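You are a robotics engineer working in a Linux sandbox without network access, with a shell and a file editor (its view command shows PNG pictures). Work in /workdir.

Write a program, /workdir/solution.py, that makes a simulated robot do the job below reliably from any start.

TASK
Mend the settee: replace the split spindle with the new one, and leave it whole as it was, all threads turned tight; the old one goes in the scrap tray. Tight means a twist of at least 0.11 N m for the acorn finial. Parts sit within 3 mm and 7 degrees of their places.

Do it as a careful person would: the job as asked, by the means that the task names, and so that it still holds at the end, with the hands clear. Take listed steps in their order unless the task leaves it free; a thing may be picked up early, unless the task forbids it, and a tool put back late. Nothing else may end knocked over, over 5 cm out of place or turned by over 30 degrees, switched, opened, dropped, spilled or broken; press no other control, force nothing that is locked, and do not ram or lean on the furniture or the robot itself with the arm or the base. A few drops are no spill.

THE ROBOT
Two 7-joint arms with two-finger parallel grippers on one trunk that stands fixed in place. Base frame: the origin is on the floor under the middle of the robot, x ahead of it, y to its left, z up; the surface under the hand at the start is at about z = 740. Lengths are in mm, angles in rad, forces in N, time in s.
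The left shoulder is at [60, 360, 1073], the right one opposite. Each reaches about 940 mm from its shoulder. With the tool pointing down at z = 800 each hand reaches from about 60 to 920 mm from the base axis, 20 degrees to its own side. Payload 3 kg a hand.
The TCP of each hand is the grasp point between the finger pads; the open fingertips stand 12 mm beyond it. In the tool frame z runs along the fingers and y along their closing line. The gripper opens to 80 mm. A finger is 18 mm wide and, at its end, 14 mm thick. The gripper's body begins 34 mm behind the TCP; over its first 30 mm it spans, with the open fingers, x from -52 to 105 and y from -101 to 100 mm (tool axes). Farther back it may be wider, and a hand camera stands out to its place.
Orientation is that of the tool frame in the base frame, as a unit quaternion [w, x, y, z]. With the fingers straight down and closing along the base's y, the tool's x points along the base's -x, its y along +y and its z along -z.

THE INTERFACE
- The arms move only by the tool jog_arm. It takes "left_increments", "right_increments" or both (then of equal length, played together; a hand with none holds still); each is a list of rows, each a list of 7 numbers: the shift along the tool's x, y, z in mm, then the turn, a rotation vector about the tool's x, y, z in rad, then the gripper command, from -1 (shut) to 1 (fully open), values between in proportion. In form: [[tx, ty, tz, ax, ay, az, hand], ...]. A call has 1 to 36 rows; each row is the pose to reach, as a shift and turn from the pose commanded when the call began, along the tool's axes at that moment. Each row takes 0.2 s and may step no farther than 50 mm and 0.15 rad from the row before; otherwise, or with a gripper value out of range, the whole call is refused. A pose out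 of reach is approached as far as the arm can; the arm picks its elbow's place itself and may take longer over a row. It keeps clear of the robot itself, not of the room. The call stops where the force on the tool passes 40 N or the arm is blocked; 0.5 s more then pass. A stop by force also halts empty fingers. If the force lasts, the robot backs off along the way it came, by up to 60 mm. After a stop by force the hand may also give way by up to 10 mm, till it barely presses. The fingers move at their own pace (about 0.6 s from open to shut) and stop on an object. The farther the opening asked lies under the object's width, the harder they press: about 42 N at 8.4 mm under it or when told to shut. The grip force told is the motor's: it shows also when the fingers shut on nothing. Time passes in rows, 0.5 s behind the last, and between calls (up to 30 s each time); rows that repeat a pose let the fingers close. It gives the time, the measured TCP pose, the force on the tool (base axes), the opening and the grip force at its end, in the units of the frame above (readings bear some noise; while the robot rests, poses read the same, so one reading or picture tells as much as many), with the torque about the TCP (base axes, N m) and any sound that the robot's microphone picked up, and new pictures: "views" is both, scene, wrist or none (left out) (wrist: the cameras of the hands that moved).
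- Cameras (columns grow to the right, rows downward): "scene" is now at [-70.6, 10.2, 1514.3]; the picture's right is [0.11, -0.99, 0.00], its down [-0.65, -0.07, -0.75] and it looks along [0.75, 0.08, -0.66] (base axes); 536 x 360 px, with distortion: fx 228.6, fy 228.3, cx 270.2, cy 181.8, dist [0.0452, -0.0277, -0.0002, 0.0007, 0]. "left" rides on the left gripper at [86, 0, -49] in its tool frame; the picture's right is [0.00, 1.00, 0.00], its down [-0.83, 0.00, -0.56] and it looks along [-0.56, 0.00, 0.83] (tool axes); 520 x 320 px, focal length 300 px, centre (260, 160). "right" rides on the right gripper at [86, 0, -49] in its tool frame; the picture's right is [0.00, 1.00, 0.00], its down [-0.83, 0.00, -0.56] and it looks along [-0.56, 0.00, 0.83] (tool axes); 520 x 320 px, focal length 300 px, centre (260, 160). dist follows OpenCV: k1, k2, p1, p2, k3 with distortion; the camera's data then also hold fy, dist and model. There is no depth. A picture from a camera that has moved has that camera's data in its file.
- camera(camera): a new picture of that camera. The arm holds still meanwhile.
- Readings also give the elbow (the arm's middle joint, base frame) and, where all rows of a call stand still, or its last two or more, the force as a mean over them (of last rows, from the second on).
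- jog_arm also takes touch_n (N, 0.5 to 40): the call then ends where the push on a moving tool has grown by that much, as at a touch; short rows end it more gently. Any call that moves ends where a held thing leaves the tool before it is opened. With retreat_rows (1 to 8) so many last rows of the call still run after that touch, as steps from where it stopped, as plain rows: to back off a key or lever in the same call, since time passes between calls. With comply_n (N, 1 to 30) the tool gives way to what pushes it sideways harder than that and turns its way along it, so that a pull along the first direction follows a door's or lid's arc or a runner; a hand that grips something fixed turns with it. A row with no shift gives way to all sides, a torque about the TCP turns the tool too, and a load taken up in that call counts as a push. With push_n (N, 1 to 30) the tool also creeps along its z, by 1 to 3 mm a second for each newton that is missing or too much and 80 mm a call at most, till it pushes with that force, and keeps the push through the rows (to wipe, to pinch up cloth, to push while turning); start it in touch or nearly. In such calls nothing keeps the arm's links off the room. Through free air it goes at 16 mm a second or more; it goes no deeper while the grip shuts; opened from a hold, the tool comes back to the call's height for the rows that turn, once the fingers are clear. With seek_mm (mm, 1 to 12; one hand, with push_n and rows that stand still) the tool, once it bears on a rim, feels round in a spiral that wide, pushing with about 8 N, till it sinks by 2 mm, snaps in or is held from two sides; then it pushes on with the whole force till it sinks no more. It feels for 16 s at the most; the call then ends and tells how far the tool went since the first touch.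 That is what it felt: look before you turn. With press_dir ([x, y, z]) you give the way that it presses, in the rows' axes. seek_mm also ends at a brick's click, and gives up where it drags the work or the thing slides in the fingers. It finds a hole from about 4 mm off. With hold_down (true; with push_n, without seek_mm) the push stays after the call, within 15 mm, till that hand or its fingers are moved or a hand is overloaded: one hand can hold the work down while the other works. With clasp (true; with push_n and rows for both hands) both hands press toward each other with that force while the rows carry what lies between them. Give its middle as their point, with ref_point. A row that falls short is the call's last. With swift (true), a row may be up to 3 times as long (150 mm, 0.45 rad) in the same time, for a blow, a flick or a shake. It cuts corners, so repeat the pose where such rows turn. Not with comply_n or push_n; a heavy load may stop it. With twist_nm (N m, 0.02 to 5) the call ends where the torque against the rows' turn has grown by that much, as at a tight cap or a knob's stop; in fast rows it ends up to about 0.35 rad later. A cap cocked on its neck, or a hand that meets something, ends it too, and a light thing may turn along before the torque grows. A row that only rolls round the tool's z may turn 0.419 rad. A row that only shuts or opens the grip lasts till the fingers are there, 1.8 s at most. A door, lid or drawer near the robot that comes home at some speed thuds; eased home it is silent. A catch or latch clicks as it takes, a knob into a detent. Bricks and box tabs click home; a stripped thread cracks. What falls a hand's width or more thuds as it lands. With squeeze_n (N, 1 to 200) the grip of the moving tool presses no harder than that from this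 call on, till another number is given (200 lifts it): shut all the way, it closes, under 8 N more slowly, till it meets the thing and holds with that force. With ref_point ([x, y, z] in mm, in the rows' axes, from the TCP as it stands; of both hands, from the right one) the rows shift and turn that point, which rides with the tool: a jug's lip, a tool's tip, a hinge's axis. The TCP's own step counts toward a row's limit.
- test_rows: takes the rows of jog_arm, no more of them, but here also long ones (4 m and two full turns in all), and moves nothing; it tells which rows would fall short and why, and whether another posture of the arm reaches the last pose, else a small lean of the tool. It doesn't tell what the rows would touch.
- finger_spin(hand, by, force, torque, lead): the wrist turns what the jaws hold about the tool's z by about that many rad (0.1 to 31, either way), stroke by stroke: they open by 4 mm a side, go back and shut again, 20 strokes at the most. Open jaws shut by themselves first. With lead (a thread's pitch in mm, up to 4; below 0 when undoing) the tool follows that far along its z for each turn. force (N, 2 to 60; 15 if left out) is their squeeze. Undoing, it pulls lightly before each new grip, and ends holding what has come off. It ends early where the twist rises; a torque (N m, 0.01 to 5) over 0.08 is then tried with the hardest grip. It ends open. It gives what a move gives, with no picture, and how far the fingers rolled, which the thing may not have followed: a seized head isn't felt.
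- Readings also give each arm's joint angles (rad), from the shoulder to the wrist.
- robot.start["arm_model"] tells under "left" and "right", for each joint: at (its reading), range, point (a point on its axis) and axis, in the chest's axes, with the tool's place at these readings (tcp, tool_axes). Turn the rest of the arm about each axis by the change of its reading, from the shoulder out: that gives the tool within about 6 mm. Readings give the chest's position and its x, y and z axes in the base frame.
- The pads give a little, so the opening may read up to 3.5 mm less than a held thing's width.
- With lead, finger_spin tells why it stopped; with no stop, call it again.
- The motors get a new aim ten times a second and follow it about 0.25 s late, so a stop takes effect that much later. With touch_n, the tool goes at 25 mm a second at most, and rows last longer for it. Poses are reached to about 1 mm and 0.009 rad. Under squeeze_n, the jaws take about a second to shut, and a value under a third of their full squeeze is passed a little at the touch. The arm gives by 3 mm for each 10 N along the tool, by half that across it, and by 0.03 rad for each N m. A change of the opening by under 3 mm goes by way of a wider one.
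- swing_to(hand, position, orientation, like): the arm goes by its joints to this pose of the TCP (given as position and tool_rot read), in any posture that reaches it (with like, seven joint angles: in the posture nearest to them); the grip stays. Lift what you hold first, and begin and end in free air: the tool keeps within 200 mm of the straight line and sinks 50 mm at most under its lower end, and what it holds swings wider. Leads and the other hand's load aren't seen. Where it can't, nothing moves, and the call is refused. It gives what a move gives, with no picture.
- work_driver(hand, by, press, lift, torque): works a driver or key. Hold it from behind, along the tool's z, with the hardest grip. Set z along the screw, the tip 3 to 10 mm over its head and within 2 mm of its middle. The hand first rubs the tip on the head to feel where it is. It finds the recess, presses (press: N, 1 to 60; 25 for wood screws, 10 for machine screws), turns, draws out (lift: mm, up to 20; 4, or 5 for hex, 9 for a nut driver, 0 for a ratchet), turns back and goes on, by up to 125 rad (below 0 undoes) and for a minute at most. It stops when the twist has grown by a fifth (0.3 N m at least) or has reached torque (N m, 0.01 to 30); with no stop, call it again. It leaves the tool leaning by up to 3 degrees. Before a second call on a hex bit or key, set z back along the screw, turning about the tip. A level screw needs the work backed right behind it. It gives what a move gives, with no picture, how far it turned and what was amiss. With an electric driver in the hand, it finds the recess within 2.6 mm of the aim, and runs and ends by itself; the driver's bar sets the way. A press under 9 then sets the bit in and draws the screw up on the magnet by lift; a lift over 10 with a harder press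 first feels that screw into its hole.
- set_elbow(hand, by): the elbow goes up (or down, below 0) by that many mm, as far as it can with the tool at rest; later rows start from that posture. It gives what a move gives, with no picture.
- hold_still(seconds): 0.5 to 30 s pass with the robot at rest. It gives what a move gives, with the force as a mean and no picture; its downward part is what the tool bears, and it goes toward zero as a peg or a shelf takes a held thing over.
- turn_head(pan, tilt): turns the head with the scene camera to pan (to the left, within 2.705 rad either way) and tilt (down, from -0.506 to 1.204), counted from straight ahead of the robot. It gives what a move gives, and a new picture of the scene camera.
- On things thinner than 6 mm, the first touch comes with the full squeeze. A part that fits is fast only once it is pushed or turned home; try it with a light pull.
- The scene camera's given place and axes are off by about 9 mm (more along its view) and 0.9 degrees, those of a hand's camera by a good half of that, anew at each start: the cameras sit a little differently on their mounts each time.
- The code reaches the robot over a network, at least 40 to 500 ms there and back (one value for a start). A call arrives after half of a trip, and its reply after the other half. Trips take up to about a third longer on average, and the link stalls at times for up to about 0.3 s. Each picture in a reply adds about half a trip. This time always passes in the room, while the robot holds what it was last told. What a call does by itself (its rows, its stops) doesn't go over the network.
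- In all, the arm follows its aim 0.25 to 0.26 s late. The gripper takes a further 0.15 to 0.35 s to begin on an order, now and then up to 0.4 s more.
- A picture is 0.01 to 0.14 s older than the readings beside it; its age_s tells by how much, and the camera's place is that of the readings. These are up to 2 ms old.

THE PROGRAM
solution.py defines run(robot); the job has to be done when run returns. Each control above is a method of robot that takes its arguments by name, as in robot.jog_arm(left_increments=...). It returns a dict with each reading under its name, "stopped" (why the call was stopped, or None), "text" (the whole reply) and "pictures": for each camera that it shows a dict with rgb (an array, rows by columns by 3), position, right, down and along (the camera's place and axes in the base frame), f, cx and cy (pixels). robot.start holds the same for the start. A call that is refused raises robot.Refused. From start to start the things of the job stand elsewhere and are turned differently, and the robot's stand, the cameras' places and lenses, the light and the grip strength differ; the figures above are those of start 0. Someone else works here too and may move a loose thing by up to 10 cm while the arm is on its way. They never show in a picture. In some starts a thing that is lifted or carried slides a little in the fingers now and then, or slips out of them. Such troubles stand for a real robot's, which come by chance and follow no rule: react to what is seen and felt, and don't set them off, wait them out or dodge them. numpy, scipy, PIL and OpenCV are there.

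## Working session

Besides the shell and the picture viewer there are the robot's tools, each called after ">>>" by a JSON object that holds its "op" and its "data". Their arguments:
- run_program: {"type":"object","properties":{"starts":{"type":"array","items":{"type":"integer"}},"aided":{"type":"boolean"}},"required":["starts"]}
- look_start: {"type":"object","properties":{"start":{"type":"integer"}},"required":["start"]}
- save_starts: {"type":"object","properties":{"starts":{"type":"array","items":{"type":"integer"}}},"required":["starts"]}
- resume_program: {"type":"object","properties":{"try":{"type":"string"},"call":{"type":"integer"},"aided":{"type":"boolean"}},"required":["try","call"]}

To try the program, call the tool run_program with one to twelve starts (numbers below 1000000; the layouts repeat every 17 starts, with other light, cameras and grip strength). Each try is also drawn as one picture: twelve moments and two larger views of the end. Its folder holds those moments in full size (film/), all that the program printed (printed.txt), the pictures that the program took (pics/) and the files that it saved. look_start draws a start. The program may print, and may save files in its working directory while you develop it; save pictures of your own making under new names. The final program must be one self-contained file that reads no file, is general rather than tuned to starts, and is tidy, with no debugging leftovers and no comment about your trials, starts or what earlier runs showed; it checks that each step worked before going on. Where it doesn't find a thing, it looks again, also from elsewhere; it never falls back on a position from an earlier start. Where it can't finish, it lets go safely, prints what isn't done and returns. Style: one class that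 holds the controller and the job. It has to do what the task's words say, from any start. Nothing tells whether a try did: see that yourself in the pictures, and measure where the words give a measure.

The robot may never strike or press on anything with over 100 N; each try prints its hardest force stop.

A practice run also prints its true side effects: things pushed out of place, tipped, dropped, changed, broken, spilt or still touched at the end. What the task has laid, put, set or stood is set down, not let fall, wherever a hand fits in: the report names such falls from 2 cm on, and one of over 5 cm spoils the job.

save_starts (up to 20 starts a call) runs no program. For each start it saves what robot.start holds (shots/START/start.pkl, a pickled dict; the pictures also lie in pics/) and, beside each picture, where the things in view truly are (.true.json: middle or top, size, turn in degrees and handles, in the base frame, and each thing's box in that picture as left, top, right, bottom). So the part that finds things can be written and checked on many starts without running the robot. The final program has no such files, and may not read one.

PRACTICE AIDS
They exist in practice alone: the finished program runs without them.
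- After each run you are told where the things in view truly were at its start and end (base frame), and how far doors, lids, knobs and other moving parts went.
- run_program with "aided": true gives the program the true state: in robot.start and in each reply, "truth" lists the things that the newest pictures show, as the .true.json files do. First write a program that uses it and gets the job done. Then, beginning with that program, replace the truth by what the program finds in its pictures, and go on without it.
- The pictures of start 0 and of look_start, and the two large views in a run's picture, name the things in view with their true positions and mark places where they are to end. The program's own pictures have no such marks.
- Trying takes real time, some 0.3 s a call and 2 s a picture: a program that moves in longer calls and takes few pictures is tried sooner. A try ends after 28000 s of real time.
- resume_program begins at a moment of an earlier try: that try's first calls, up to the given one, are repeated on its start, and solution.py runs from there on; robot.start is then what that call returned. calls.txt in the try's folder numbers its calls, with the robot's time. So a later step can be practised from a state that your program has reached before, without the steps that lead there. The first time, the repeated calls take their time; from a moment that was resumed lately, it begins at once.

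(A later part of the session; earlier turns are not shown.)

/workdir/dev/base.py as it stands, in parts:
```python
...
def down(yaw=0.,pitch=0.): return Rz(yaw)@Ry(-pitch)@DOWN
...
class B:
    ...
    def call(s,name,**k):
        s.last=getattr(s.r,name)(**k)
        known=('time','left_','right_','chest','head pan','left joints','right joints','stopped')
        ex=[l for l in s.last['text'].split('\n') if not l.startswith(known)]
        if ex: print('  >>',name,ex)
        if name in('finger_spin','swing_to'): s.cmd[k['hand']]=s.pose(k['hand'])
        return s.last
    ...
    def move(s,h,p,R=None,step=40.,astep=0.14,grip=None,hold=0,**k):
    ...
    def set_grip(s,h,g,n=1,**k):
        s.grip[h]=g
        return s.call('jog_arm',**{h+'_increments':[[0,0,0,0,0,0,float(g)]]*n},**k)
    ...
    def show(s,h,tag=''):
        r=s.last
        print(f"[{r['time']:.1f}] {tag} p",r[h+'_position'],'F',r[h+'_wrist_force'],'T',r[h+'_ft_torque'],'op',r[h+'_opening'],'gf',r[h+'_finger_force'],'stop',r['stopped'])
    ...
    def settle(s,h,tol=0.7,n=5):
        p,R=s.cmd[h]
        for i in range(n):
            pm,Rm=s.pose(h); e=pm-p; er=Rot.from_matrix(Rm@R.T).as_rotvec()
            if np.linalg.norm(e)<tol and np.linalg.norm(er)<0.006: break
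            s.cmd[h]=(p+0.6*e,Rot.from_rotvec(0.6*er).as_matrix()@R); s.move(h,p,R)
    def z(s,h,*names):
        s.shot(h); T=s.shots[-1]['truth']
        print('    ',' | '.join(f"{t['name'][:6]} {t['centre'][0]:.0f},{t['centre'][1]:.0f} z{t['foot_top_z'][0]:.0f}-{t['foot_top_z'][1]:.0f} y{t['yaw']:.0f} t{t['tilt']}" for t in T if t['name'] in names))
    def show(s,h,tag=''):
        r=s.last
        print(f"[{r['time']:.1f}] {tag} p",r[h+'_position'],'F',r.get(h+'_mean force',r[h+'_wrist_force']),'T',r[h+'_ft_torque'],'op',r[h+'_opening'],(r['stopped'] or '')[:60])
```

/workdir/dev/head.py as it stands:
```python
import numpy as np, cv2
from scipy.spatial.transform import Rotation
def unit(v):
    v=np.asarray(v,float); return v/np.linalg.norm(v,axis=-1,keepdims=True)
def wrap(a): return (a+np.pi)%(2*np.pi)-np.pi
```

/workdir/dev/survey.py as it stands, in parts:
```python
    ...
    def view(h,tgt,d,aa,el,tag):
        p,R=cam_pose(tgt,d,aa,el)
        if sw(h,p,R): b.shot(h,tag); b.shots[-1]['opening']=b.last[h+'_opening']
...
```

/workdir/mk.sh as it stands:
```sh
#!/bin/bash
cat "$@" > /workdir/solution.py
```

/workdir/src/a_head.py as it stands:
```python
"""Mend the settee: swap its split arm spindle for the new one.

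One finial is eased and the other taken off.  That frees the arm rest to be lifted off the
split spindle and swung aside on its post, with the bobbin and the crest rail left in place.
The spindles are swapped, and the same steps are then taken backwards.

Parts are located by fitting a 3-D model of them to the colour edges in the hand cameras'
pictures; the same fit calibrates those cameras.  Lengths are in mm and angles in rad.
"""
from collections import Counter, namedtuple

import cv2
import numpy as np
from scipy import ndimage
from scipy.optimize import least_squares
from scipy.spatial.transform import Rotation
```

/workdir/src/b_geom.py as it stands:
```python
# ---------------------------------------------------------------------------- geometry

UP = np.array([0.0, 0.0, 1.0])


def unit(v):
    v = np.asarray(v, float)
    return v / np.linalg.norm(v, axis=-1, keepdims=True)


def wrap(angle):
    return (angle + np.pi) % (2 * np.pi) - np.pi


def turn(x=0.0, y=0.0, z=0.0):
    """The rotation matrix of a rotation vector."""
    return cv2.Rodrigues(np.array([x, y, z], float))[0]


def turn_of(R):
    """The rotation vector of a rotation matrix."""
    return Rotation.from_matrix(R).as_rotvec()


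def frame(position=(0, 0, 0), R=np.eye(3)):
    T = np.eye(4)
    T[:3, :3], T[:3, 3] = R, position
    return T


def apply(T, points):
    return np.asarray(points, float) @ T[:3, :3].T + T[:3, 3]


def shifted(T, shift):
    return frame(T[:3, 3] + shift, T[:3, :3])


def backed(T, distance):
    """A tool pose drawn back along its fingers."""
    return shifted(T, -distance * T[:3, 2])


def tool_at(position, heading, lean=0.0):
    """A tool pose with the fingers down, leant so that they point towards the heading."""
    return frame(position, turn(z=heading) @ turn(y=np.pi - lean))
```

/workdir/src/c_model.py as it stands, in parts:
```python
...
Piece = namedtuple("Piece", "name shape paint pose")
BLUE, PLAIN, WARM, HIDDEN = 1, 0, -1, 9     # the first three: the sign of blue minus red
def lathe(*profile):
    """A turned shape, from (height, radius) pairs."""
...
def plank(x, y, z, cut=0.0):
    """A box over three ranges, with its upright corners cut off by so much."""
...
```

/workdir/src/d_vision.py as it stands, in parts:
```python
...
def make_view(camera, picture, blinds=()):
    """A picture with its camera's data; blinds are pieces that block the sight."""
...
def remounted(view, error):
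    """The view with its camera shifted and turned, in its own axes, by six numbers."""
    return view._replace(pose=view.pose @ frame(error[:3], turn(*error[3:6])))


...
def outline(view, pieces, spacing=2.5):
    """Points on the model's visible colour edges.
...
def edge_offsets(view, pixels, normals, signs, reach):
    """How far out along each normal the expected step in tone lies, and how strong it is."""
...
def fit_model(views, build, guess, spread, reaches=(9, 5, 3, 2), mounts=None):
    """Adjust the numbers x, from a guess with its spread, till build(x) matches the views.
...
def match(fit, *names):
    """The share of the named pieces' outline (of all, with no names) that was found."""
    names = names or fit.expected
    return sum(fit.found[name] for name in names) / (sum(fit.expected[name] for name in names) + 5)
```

>>> {"op": "run_program", "data": {"starts": [0,8], "aided": true}}

```text
start 0: the program ran to its end; ended at 69 s after 41 calls; force stops 0; side effects: none; picture: runs/014_start0/film.png
truly, at the start (base frame, mm): settee seat middle [683.0, 82.0, 851.0], turned -59.0 degrees; long back rod middle [685.0, 156.0, 878.0], turned -59.0 degrees; long back rod middle [706.0, 120.0, 878.0], turned -59.0 degrees; long back rod middle [728.0, 84.0, 878.0], turned -59.0 degrees; long back rod middle [749.0, 48.0, 878.0], turned -59.0 degrees; spindle middle [595.0, 151.0, 847.0], turned -59.0 degrees; spindle middle [642.0, 327.0, 774.0], turned 174.0 degrees; arm rest middle [629.0, 172.0, 876.0], turned -59.0 degrees; post bobbin middle [663.0, 192.0, 907.0], turned -59.0 degrees; arm rest middle [737.0, -8.0, 876.0], turned -59.0 degrees; post bobbin middle [771.0, 12.0, 907.0], turned -59.0 degrees; crest rail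 middle [717.0, 102.0, 943.0], turned -59.0 degrees; acorn finial middle [663.0, 192.0, 972.0], turned -59.0 degrees; acorn finial middle [771.0, 12.0, 972.0], turned -59.0 degrees; split spindle middle [702.0, -29.0, 847.0], turned -59.0 degrees; doll scrap tray top [690.0, -150.0, 744.0], turned -90.0 degrees
truly, at the end (base frame, mm): settee seat middle [683.0, 82.0, 851.0], turned -59.0 degrees; long back rod middle [685.0, 156.0, 878.0], turned -59.0 degrees; long back rod middle [706.0, 120.0, 878.0], turned -59.0 degrees; long back rod middle [728.0, 84.0, 878.0], turned -59.0 degrees; long back rod middle [749.0, 48.0, 878.0], turned -59.0 degrees; spindle middle [595.0, 151.0, 847.0], turned -59.0 degrees; spindle middle [642.0, 327.0, 774.0], turned 174.0 degrees; arm rest middle [629.0, 172.0, 876.0], turned -59.0 degrees; post bobbin middle [663.0, 192.0, 907.0], turned -59.0 degrees; arm rest middle [737.0, -8.0, 876.0], turned -59.0 degrees; post bobbin middle [771.0, 12.0, 907.0], turned -59.0 degrees; crest rail middle [717.0, 102.0, 943.0], turned -59.0 degrees; acorn finial middle [663.0, 192.0, 972.0], turned -59.0 degrees; acorn finial middle [771.0, 12.0, 972.0], turned -59.0 degrees; split spindle middle [702.0, -29.0, 847.0], turned -59.0 degrees; doll scrap tray top [690.0, -150.0, 744.0], turned -90.0 degrees
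skip right [ 679.66   80.17 1095.46] [[ 0.56  1.25  0.05  0.5  -0.01  2.29  0.13]]
skip right [583.99 -77.53 900.63] [[ 0.21  0.43  0.12  2.4  -0.59 -0.47  0.2 ]]
skip left [ 605.29  221.22 1005.48] [[ 0.36  0.01  0.01  2.43  1.11  0.06 -1.18]]
skip left [546.32 175.27 902.11] [[ 0.23  0.31  0.06  2.7  -0.18 -0.5   0.01]]
skip left [520.52 133.18 901.34] [[ 0.42  0.14  0.12  2.48 -1.83  0.6   2.  ]]
skip left [495.66  69.47 900.63] [[ 0.77  0.18 -0.08  2.4  -1.43  0.64  2.  ]]

start 8: the program ran to its end; ended at 75 s after 43 calls; force stops 0; side effects: none; picture: runs/014_start8/film.png
truly, at the start (base frame, mm): settee seat middle [658.0, -44.0, 851.0], turned -93.0 degrees; long back rod middle [701.0, 17.0, 878.0], turned -93.0 degrees; long back rod middle [699.0, -25.0, 878.0], turned -93.0 degrees; long back rod middle [697.0, -67.0, 878.0], turned -93.0 degrees; long back rod middle [695.0, -109.0, 878.0], turned -93.0 degrees; spindle middle [624.0, 63.0, 847.0], turned -93.0 degrees; spindle middle [505.0, 232.0, 774.0], turned 131.0 degrees; arm rest middle [664.0, 61.0, 876.0], turned -93.0 degrees; post bobbin middle [704.0, 59.0, 907.0], turned -93.0 degrees; arm rest middle [652.0, -149.0, 876.0], turned -93.0 degrees; post bobbin middle [692.0, -151.0, 907.0], turned -93.0 degrees; crest rail middle [698.0, -46.0, 943.0], turned -93.0 degrees; acorn finial middle [704.0, 59.0, 972.0], turned -93.0 degrees; acorn finial middle [692.0, -151.0, 972.0], turned -93.0 degrees; split spindle middle [612.0, -147.0, 847.0], turned -93.0 degrees; doll scrap tray top [590.0, -250.0, 744.0], turned -90.0 degrees
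truly, at the end (base frame, mm): settee seat middle [658.0, -44.0, 851.0], turned -93.0 degrees; long back rod middle [701.0, 17.0, 878.0], turned -93.0 degrees; long back rod middle [699.0, -25.0, 878.0], turned -93.0 degrees; long back rod middle [697.0, -67.0, 878.0], turned -93.0 degrees; long back rod middle [695.0, -109.0, 878.0], turned -93.0 degrees; spindle middle [624.0, 63.0, 847.0], turned -93.0 degrees; spindle middle [505.0, 232.0, 774.0], turned 131.0 degrees; arm rest middle [664.0, 61.0, 876.0], turned -93.0 degrees; post bobbin middle [704.0, 59.0, 907.0], turned -93.0 degrees; arm rest middle [652.0, -149.0, 876.0], turned -93.0 degrees; post bobbin middle [692.0, -151.0, 907.0], turned -93.0 degrees; crest rail middle [698.0, -46.0, 943.0], turned -93.0 degrees; acorn finial middle [704.0, 59.0, 972.0], turned -93.0 degrees; acorn finial middle [692.0, -151.0, 972.0], turned -93.0 degrees; split spindle middle [612.0, -147.0, 847.0], turned -93.0 degrees; doll scrap tray top [590.0, -250.0, 744.0], turned -90.0 degrees
skip right [ 538.56 -165.47  901.34] [[ 0.61  0.33 -0.12  2.72  0.24 -0.5   0.02]]
skip right [ 486.7  -120.89  900.63] [[ 0.09  0.09  0.38  2.5  -2.23  0.31  2.  ]]
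skip left [ 654.66  -42.17 1095.46] [[0.56 0.96 0.05 0.5  0.   1.98 0.1 ]]
skip left [551.91  89.29 901.34] [[ 0.72  0.4  -0.12  2.57  0.26 -0.5  -0.  ]]
skip left [495.68  50.38 900.63] [[ 0.06  0.21  0.51  2.38 -2.13  0.35  2.  ]]
```

```bash
cd /workdir; cat > shapefit.py <<'EOF'
import pickle,sys,time
exec(''.join(open('src/'+f).read() for f in ['a_head.py','b_geom.py','c_model.py','d_vision.py']))
np.set_printoptions(precision=2,suppress=True,linewidth=170)
def finger_blinds(pose,opening):
    p,R=pose; T=frame(p,R); o=opening/2
    return [Piece('finger',plank((-12,12),sorted((s*(o-3),s*(o+32))),(-45,14)),HIDDEN,T) for s in(-1,1)]
P0=dict(seat=[122,56,68,84],rail=[127,11,192,214],arm=[13,56,130,142,7],legxy=[100,38],
 legz=[38,50,55],legr=[6.5,12,8.5,11],
 stubz=[4,7,13,19,39,42],stubr=[9,7,11,11.2,6.5,9],
 bobz=[4,8,18,32,42,46],bobr=[9,7,9.8,9.8,7,9],
 rodz=[4,8,35,65,100,104],rodr=[6,5,8,7.8,5,6],rodx=[21,63],
 spz=[4,7,15,25,39,42],spr=[7.5,6.3,9.4,9.2,5.5,7.5],
 finz=[5,8,13,22,35],finr=[10.5,8.5,14,14,2],bar=[36,3.5,3])
keys=list(P0); sl={}; n=0
for k in keys: sl[k]=slice(n,n+len(P0[k])); n+=len(P0[k])
def turned(z,r,h): return lathe((0,r[0]),*zip(z,r),(h,r[-1]))
from functools import lru_cache
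@lru_cache(64)
def parts(v):
    v=np.array(v); P={k:v[sl[k]] for k in keys}; L=[]
    def add(n,s,paint,pos,R=np.eye(3)): L.append(Piece(n,s,paint,frame(pos,R)))
    a,b,z0,z1=P['seat']; add('seat',plank((-a,a),(-b,b),(z0,z1)),BLUE,(0,0,0))
    a,b,c,d=P['rail']; add('rail',plank((-a,a),(-b,b),(c,d)),BLUE,(0,40,0))
    lz,lr=P['legz'],P['legr']; leg=lathe((0,lr[0]),(lz[0],lr[1]),(lz[1],lr[2]),(lz[2],lr[3]),(68,lr[3]))
    lx,ly=P['legxy']; bz,br,br2=P['bar']
    add('bar',lathe((-lx,br2),(lx,br2)),BLUE,(0,0,bz),turn(y=np.pi/2))
    for s in(-1,1):
        a,b,c,d,e=P['arm']; add('arm',plank((-a,a),(-b,b),(c,d),e),BLUE,(105*s,0,0))
        for t in(-1,1): add('leg',leg,BLUE,(lx*s,ly*t,0))
        add('bar',lathe((-ly,br),(ly,br)),BLUE,(lx*s,0,bz),turn(x=np.pi/2))
        add('stub',turned(P['stubz'],P['stubr'],46),BLUE,(105*s,40,84))
        add('bob',turned(P['bobz'],P['bobr'],50),WARM,(105*s,40,142))
        add('fin',lathe((0,P['finr'][0]),*zip(P['finz'],P['finr'])),WARM,(105*s,40,214))
        for x in P['rodx']: add('rod',turned(P['rodz'],P['rodr'],108),BLUE,(x*s,40,84))
        add('sp',turned(P['spz'],P['spr'],46),BLUE if s<0 else PLAIN,(105*s,-40,84))
    return L
def draw(view,pieces,sc=2):
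    e,sh,px,nr,ow,sg=outline(view,pieces); off,st=edge_offsets(view,px,nr,sg,2)
    im=cv2.resize(np.clip(view.rgb[:,:,::-1]*1.2,0,255).astype(np.uint8),None,fx=sc,fy=sc,interpolation=cv2.INTER_CUBIC)
    for p,o,s in zip(px,off,st):
        c=(0,255,0) if s>3.5 and abs(o)<0.6 else (0,255,255) if s>3.5 and abs(o)<1.2 else (0,0,255)
        q=((p+.5)*sc).astype(int); im[q[1]-1:q[1]+1,q[0]-1:q[0]+1]=c
    return cv2.rotate(im,cv2.ROTATE_180)
if __name__=='__main__':
    shape=np.concatenate([P0[k] for k in keys]).astype(float)
    runs=[]
    for d in sys.argv[1:]:
        S=[s for s in pickle.load(open(d+'/shots.pkl','rb')) if s['hand']!='scene']
        t=[t for s in S for t in s['truth'] if t['name']=='settee seat'][0]
        V=[make_view(s['hand'],s['pic'],finger_blinds(s['pose'],80)) for s in S]
        runs.append([V,np.array([*t['centre'][:2],740,np.radians(t['yaw'])]+[0]*12),[s['tag'] for s in S],t])
    def world(x,v): 
        T=frame(x[:3],turn(z=x[3])); return [p._replace(pose=T@p.pose) for p in parts(tuple(v))]
    mounts=lambda x,v: x[4:10] if v.camera=='left' else x[10:16]
    sp=[5,5,3,.03]+[4,4,4,.01,.01,.01]*2
    for r in runs:
        t=time.time(); f=fit_model([v for v,g in zip(r[0],r[2]) if g=='wide'],lambda x:world(x,shape),r[1],sp,mounts=mounts); r[1]=f.x
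        print(r[3]['centre'],r[3]['yaw'],f.x[:3],np.degrees(f.x[3]),f.x[4:].reshape(2,6)*[1,1,1,1e3,1e3,1e3],match(f),f.scatter,time.time()-t)
    for r in runs:
        g=np.concatenate([r[1],shape]); 
        f=fit_model(r[0],lambda x:world(x,x[16:]),g,sp+[1.5]*n,reaches=(4,3,2,2),mounts=mounts); r[1]=f.x[:16]; v=f.x[16:]
        print(f.x[:3],np.degrees(f.x[3]),f.x[4:16].reshape(2,6)*[1,1,1,1e3,1e3,1e3],match(f),f.scatter)
        print('; '.join(f'{k} {v[sl[k]].round(1)}' for k in keys)); shape=v
    ims=[draw(remounted(v,mounts(r[1],v)),world(r[1],shape),1.5) for v in r[0]]
    cv2.imwrite('v/s.png',np.vstack([np.hstack([ims[i] for i in row]) for row in([0,5],[7,8],[9,-1])]))
EOF
time python3 shapefit.py runs/014_start8 runs/014_start0
```

```text
[658.0, -44.0, 851.0] -93.0 [657.96 -44.65 739.27] -93.39206343648812 [[ -5.83  -0.83   3.56  -6.84  -2.08  11.18]
 [  8.43   0.89  -7.49  -1.96 -13.07   0.63]] 0.8751629726205997 0.30368178447885413 3.3516175746917725
[683.0, 82.0, 851.0] -59.0 [683.17  82.05 738.87] -59.26404129012996 [[  0.27   2.99   7.19  -2.25 -12.18   4.15]
 [ -0.43  -2.62   8.12  -4.57   5.69  -6.08]] 0.9067629678266579 0.24531995191780254 3.108516216278076
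[657.96 -44.36 739.46] -93.01818337126565 [[-6.64 -0.34  4.54 -4.86  1.71  6.86]
 [ 6.57  2.02 -6.88  1.16 -6.61 -4.31]] 0.9426544683107929 0.2237395561921938
seat [121.7  55.7  67.7  83.3]; rail [126.6  11.  191.8 213.4]; arm [ 12.7  55.7 129.9 141.4   6.8]; legxy [100.   41.9]; legz [39.9 50.5 56.9]; legr [ 5.8 10.5  7.2  9.3]; stubz [ 3.6  6.5 13.7 21.2 39.  42.6]; stubr [ 8.2  6.4 10.4 10.8  6.4  8.4]; bobz [ 3.7  7.3 18.1 31.4 41.4 45.7]; bobr [8.7 6.6 9.6 9.5 6.4 8.5]; rodz [  3.9   7.9  37.3  67.4  99.8 104.4]; rodr [5.6 4.6 7.5 7.7 4.5 5.8]; rodx [21. 63.]; spz [ 3.6  7.  15.9 26.7 38.4 42.2]; spr [7.3 5.7 9.2 9.4 6.  7.6]; finz [ 4.1  7.4 12.6 24.4 34.7]; finr [10.1  8.1 13.6 13.5  2.8]; bar [35.8  3.8  3.8]
[682.9   81.85 739.56] -59.23909020706082 [[ -0.4    2.95   6.9   -2.97 -10.96   4.38]
 [ -1.29  -2.51   8.84  -3.98   7.48  -6.17]] 0.9440857260612722 0.23831800068066578
seat [121.8  55.8  68.   83.7]; rail [126.8  11.  191.8 213.5]; arm [ 12.9  55.8 130.1 141.4   7. ]; legxy [100.  42.]; legz [40.3 50.9 58. ]; legr [ 5.7 10.5  7.2  9.6]; stubz [ 3.4  6.9 14.  21.7 39.2 42.5]; stubr [ 7.9  6.  10.3 10.8  6.2  8. ]; bobz [ 3.5  7.4 18.2 31.3 41.2 46.4]; bobr [8.8 6.8 9.7 9.7 6.8 8.8]; rodz [  3.9   7.7  37.9  68.   99.6 104.9]; rodr [5.6 4.6 7.6 7.7 4.7 5.8]; rodx [21. 63.]; spz [ 3.8  7.  16.1 27.9 38.5 42.3]; spr [7.4 5.7 9.3 9.5 5.9 7.2]; finz [ 3.8  7.7 12.4 24.2 34.6]; finr [10.4  8.6 13.8 13.6  3. ]; bar [35.9  3.8  3.4]
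real	1m12.449s
user	1m3.759s
sys	0m1.447s
```

View /workdir/v/s.png

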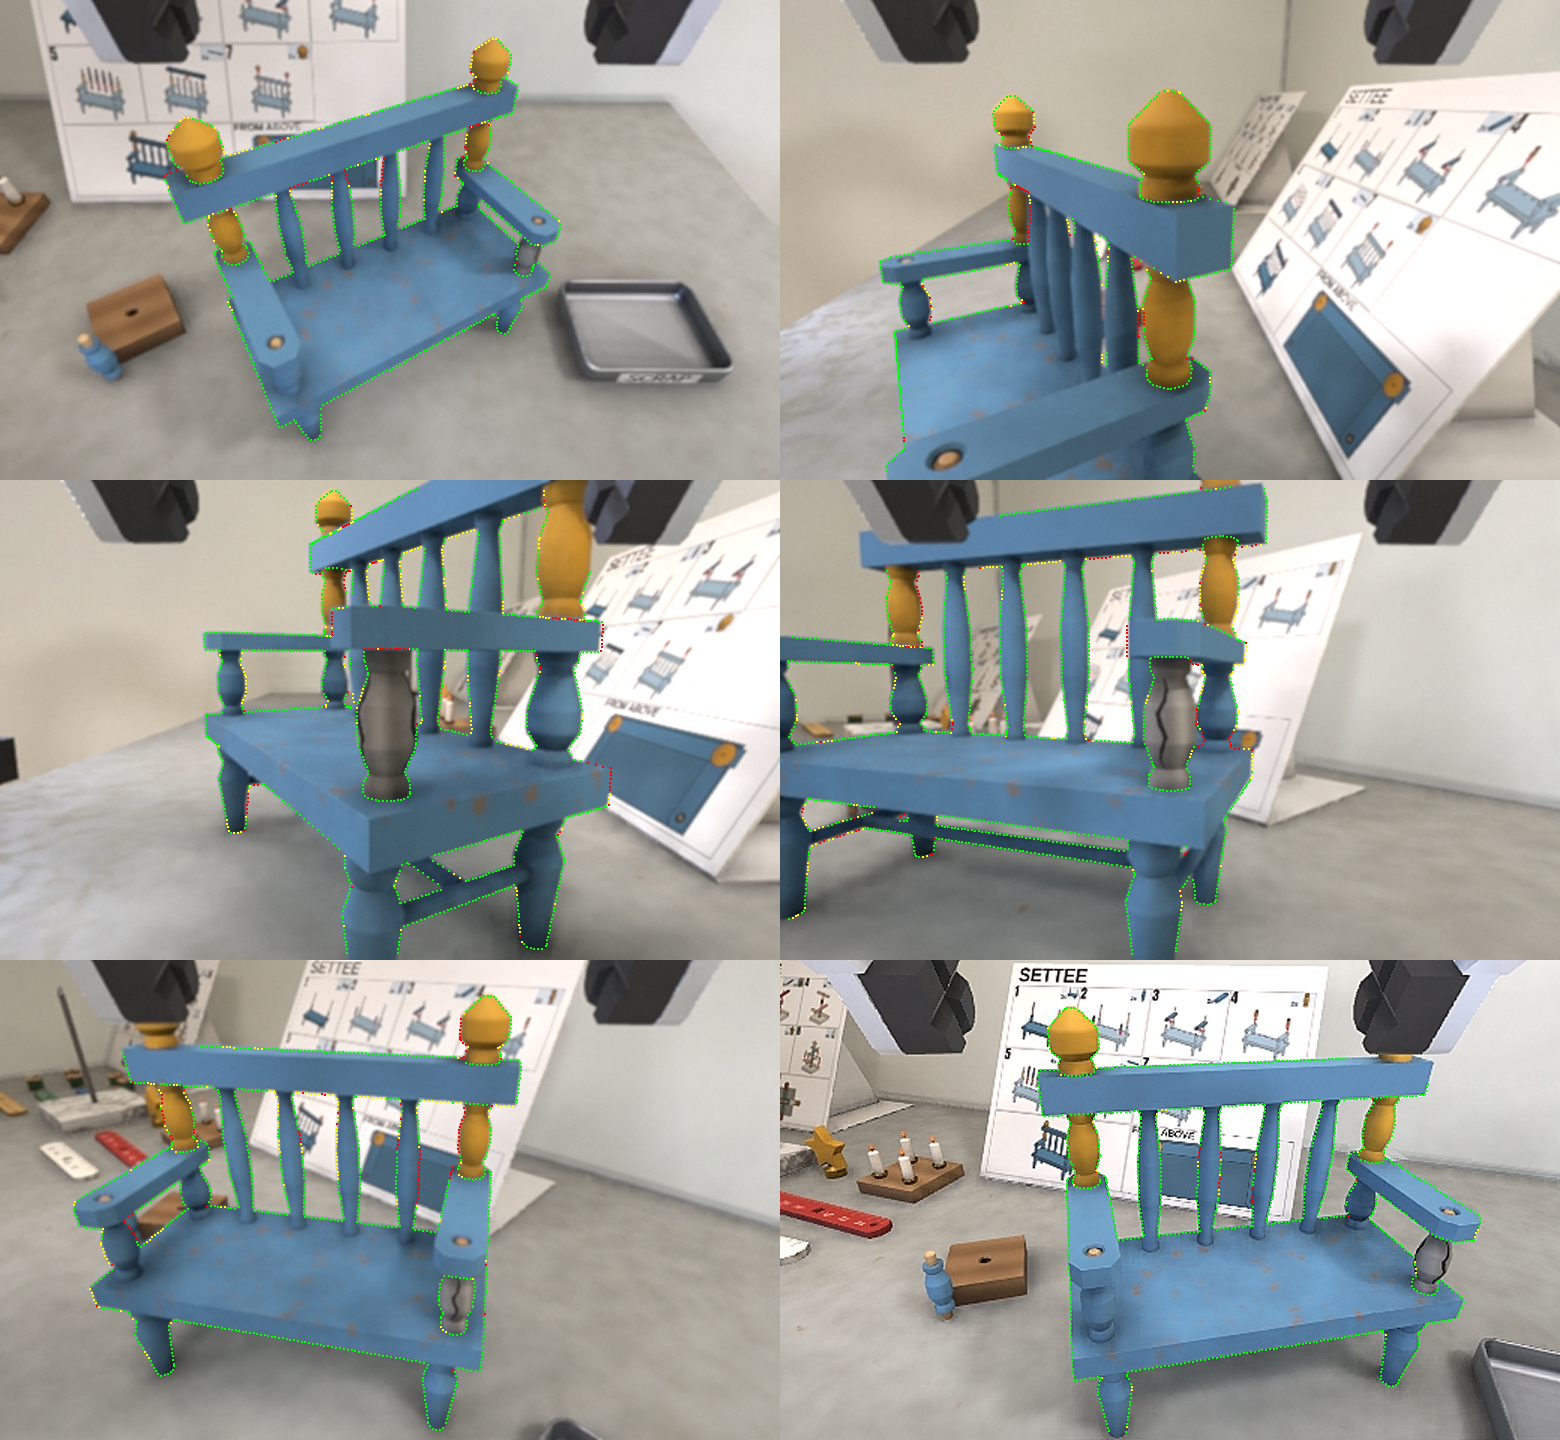

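```bash
cd /workdir; cat > dev/e13.py <<'EOF'
def run(robot):
    b=B(robot); h='right'
    F=np.array([450,-300,759.]); R=down(0)
    b.move(h,F+[0,0,40],R,grip=0.2,hold=1); b.settle(h); b.move(h,F,R,step=10); b.settle(h)
    b.set_grip(h,-1,squeeze_n=25); b.show(h)
    b.move(h,F+[0,0,260],R); P=np.array([517.8+1.2,-97.0-0.8,981.])
    b.move(h,P+[0,0,30],R,hold=1); b.settle(h); b.move(h,P+[0,0,4],R,step=10); b.settle(h); b.show(h); b.z(h,'acorn finial','settee seat')
    b.move(h,P-[0,0,6],R,step=1,touch_n=4); b.show(h); b.z(h,'acorn finial','settee seat')
    r=b.call('finger_spin',hand=h,by=6.28,lead=1.25,force=25,torque=0.15); b.show(h); b.z(h,'acorn finial','settee seat')
    for i in range(3):
        r=b.call('finger_spin',hand=h,by=31,lead=1.25,force=25,torque=0.15); b.show(h); print(r['stopped']); b.z(h,'acorn finial','settee seat')
        if r['stopped']: break
    print(b.last['right_joint angles'],b.last['text'].split('\n')[-6:])
EOF
./mk.sh dev/head.py dev/base.py dev/kin.py dev/e13.py
```

```text
(no output)
```

>>> {"op": "resume_program", "data": {"try": "005_start4", "call": 37, "aided": true}}

```text
start 4: the program ran to its end; ended at 493 s after 29 calls; force stops 0; side effects: none; picture: runs/015_start4/film.png
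truly, at the start (base frame, mm): settee seat middle [477.0, 6.0, 851.0], turned -90.0 degrees; long back rod middle [517.0, 68.0, 878.0], turned -90.0 degrees; long back rod middle [517.0, 26.0, 878.0], turned -90.0 degrees; long back rod middle [516.0, -16.0, 878.0], turned -90.0 degrees; long back rod middle [516.0, -58.0, 878.0], turned -90.0 degrees; spindle middle [437.0, 111.0, 847.0], turned -90.0 degrees; spindle middle [687.0, 78.0, 774.0], turned 32.0 degrees; arm rest middle [477.0, 111.0, 876.0], turned -90.0 degrees; post bobbin middle [517.0, 110.0, 907.0], turned -90.0 degrees; arm rest middle [476.0, -99.0, 876.0], turned -90.0 degrees; post bobbin middle [516.0, -100.0, 907.0], turned -90.0 degrees; crest rail middle [516.0, 5.0, 943.0], turned -90.0 degrees; acorn finial middle [517.0, 110.0, 972.0], turned -90.0 degrees; acorn finial middle [516.0, -100.0, 972.0], turned -90.0 degrees; split spindle middle [436.0, -99.0, 847.0], turned -90.0 degrees; doll scrap tray top [693.0, -96.0, 744.0], turned -31.0 degrees
truly, at the end (base frame, mm): settee seat middle [483.0, 4.0, 851.0], turned -92.0 degrees; long back rod middle [525.0, 65.0, 878.0], turned -92.0 degrees; long back rod middle [523.0, 23.0, 878.0], turned -92.0 degrees; long back rod middle [522.0, -19.0, 878.0], turned -92.0 degrees; long back rod middle [520.0, -61.0, 878.0], turned -91.0 degrees; spindle middle [448.0, 111.0, 847.0], turned -92.0 degrees; spindle middle [687.0, 78.0, 774.0], turned 32.0 degrees; arm rest middle [487.0, 109.0, 876.0], turned -92.0 degrees; post bobbin middle [528.0, 107.0, 907.0], turned -93.0 degrees; arm rest middle [479.0, -101.0, 876.0], turned -93.0 degrees; post bobbin middle [518.0, -103.0, 907.0], turned -92.0 degrees; crest rail middle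 [523.0, 2.0, 943.0], turned -93.0 degrees; acorn finial middle [527.0, 107.0, 974.0], turned -92.0 degrees; acorn finial middle [518.0, -103.0, 972.0], turned -83.0 degrees; split spindle middle [439.0, -99.0, 847.0], turned -93.0 degrees; doll scrap tray top [693.0, -96.0, 744.0], turned -31.0 degrees
[314.6]  p [449.7, -299.9, 759.0] F [0.21, 0.12, -0.17] T [0.01, 0.01, 0.02] op 27.3 
[326.2]  p [518.5, -96.8, 985.7] F [0.6, -0.8, -0.2] T [-0.02, 0.01, -0.02] op 27.3 
     settee 477,7 z740-962 y-90 t0 | acorn  516,113 z957-992 y-90 t0 | acorn  519,-97 z967-1002 y-89 t0
STOP right stopped in row 7 (right hand): the force on the tool changed by as much as was asked; the commanded pose now lies on the row's line, as far along as the tool got
[328.4]  p [519.8, -98.3, 981.1] F [-0.1, -0.6, -0.3] T [0.03, 0.0, 0.02] op 27.2 stopped in row 7 (right hand): the force on the tool changed
     settee 479,6 z740-962 y-89 t0 | acorn  518,112 z957-992 y-89 t0 | acorn  520,-98 z962-997 y-89 t0
  >> finger_spin ['fingers rolled: 6.283', 'strokes: 3']
[356.6]  p [520.3, -99.5, 979.8] F [-0.11, -0.08, 0.11] T [-0.02, -0.03, 0.0] op 42.0 
     settee 479,5 z740-962 y-90 t0 | acorn  519,111 z957-992 y-90 t0 | acorn  520,-99 z961-996 y-88 t0
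  >> finger_spin ['fingers rolled: 16.755', 'strokes: 6']
[421.0]  p [519.1, -102.9, 976.9] F [0.1, -0.16, -0.2] T [0.01, 0.0, 0.0] op 42.1 
None
     settee 481,4 z740-962 y-91 t0 | acorn  523,108 z957-992 y-91 t0 | acorn  519,-102 z957-992 y29 t0
  >> finger_spin ['fingers rolled: 14.416', 'strokes: 7']
[492.5]  p [518.2, -102.7, 974.1] F [-0.01, 0.14, 0.02] T [0.01, -0.02, 0.0] op 41.7 the twist at the wrist rose to the torque asked for
the twist at the wrist rose to the torque asked for
     settee 483,4 z740-962 y-92 t0 | acorn  527,107 z957-992 y-92 t0 | acorn  518,-103 z955-990 y-83 t0
[0.206, 0.063, 0.307, 2.264, -0.024, 0.819, -0.583] ['chest position: [0.0, 0.2, 1073.0]', 'chest axes: [[1.0, 0.0, 0.0], [0.0, 1.0, 0.0], [0.0, 0.0, 1.0]]', 'head pan, tilt: [0.044, 0.848]', 'fingers rolled: 14.416', 'strokes: 7', 'stopped: the twist at the wrist rose to the torque asked for']
```

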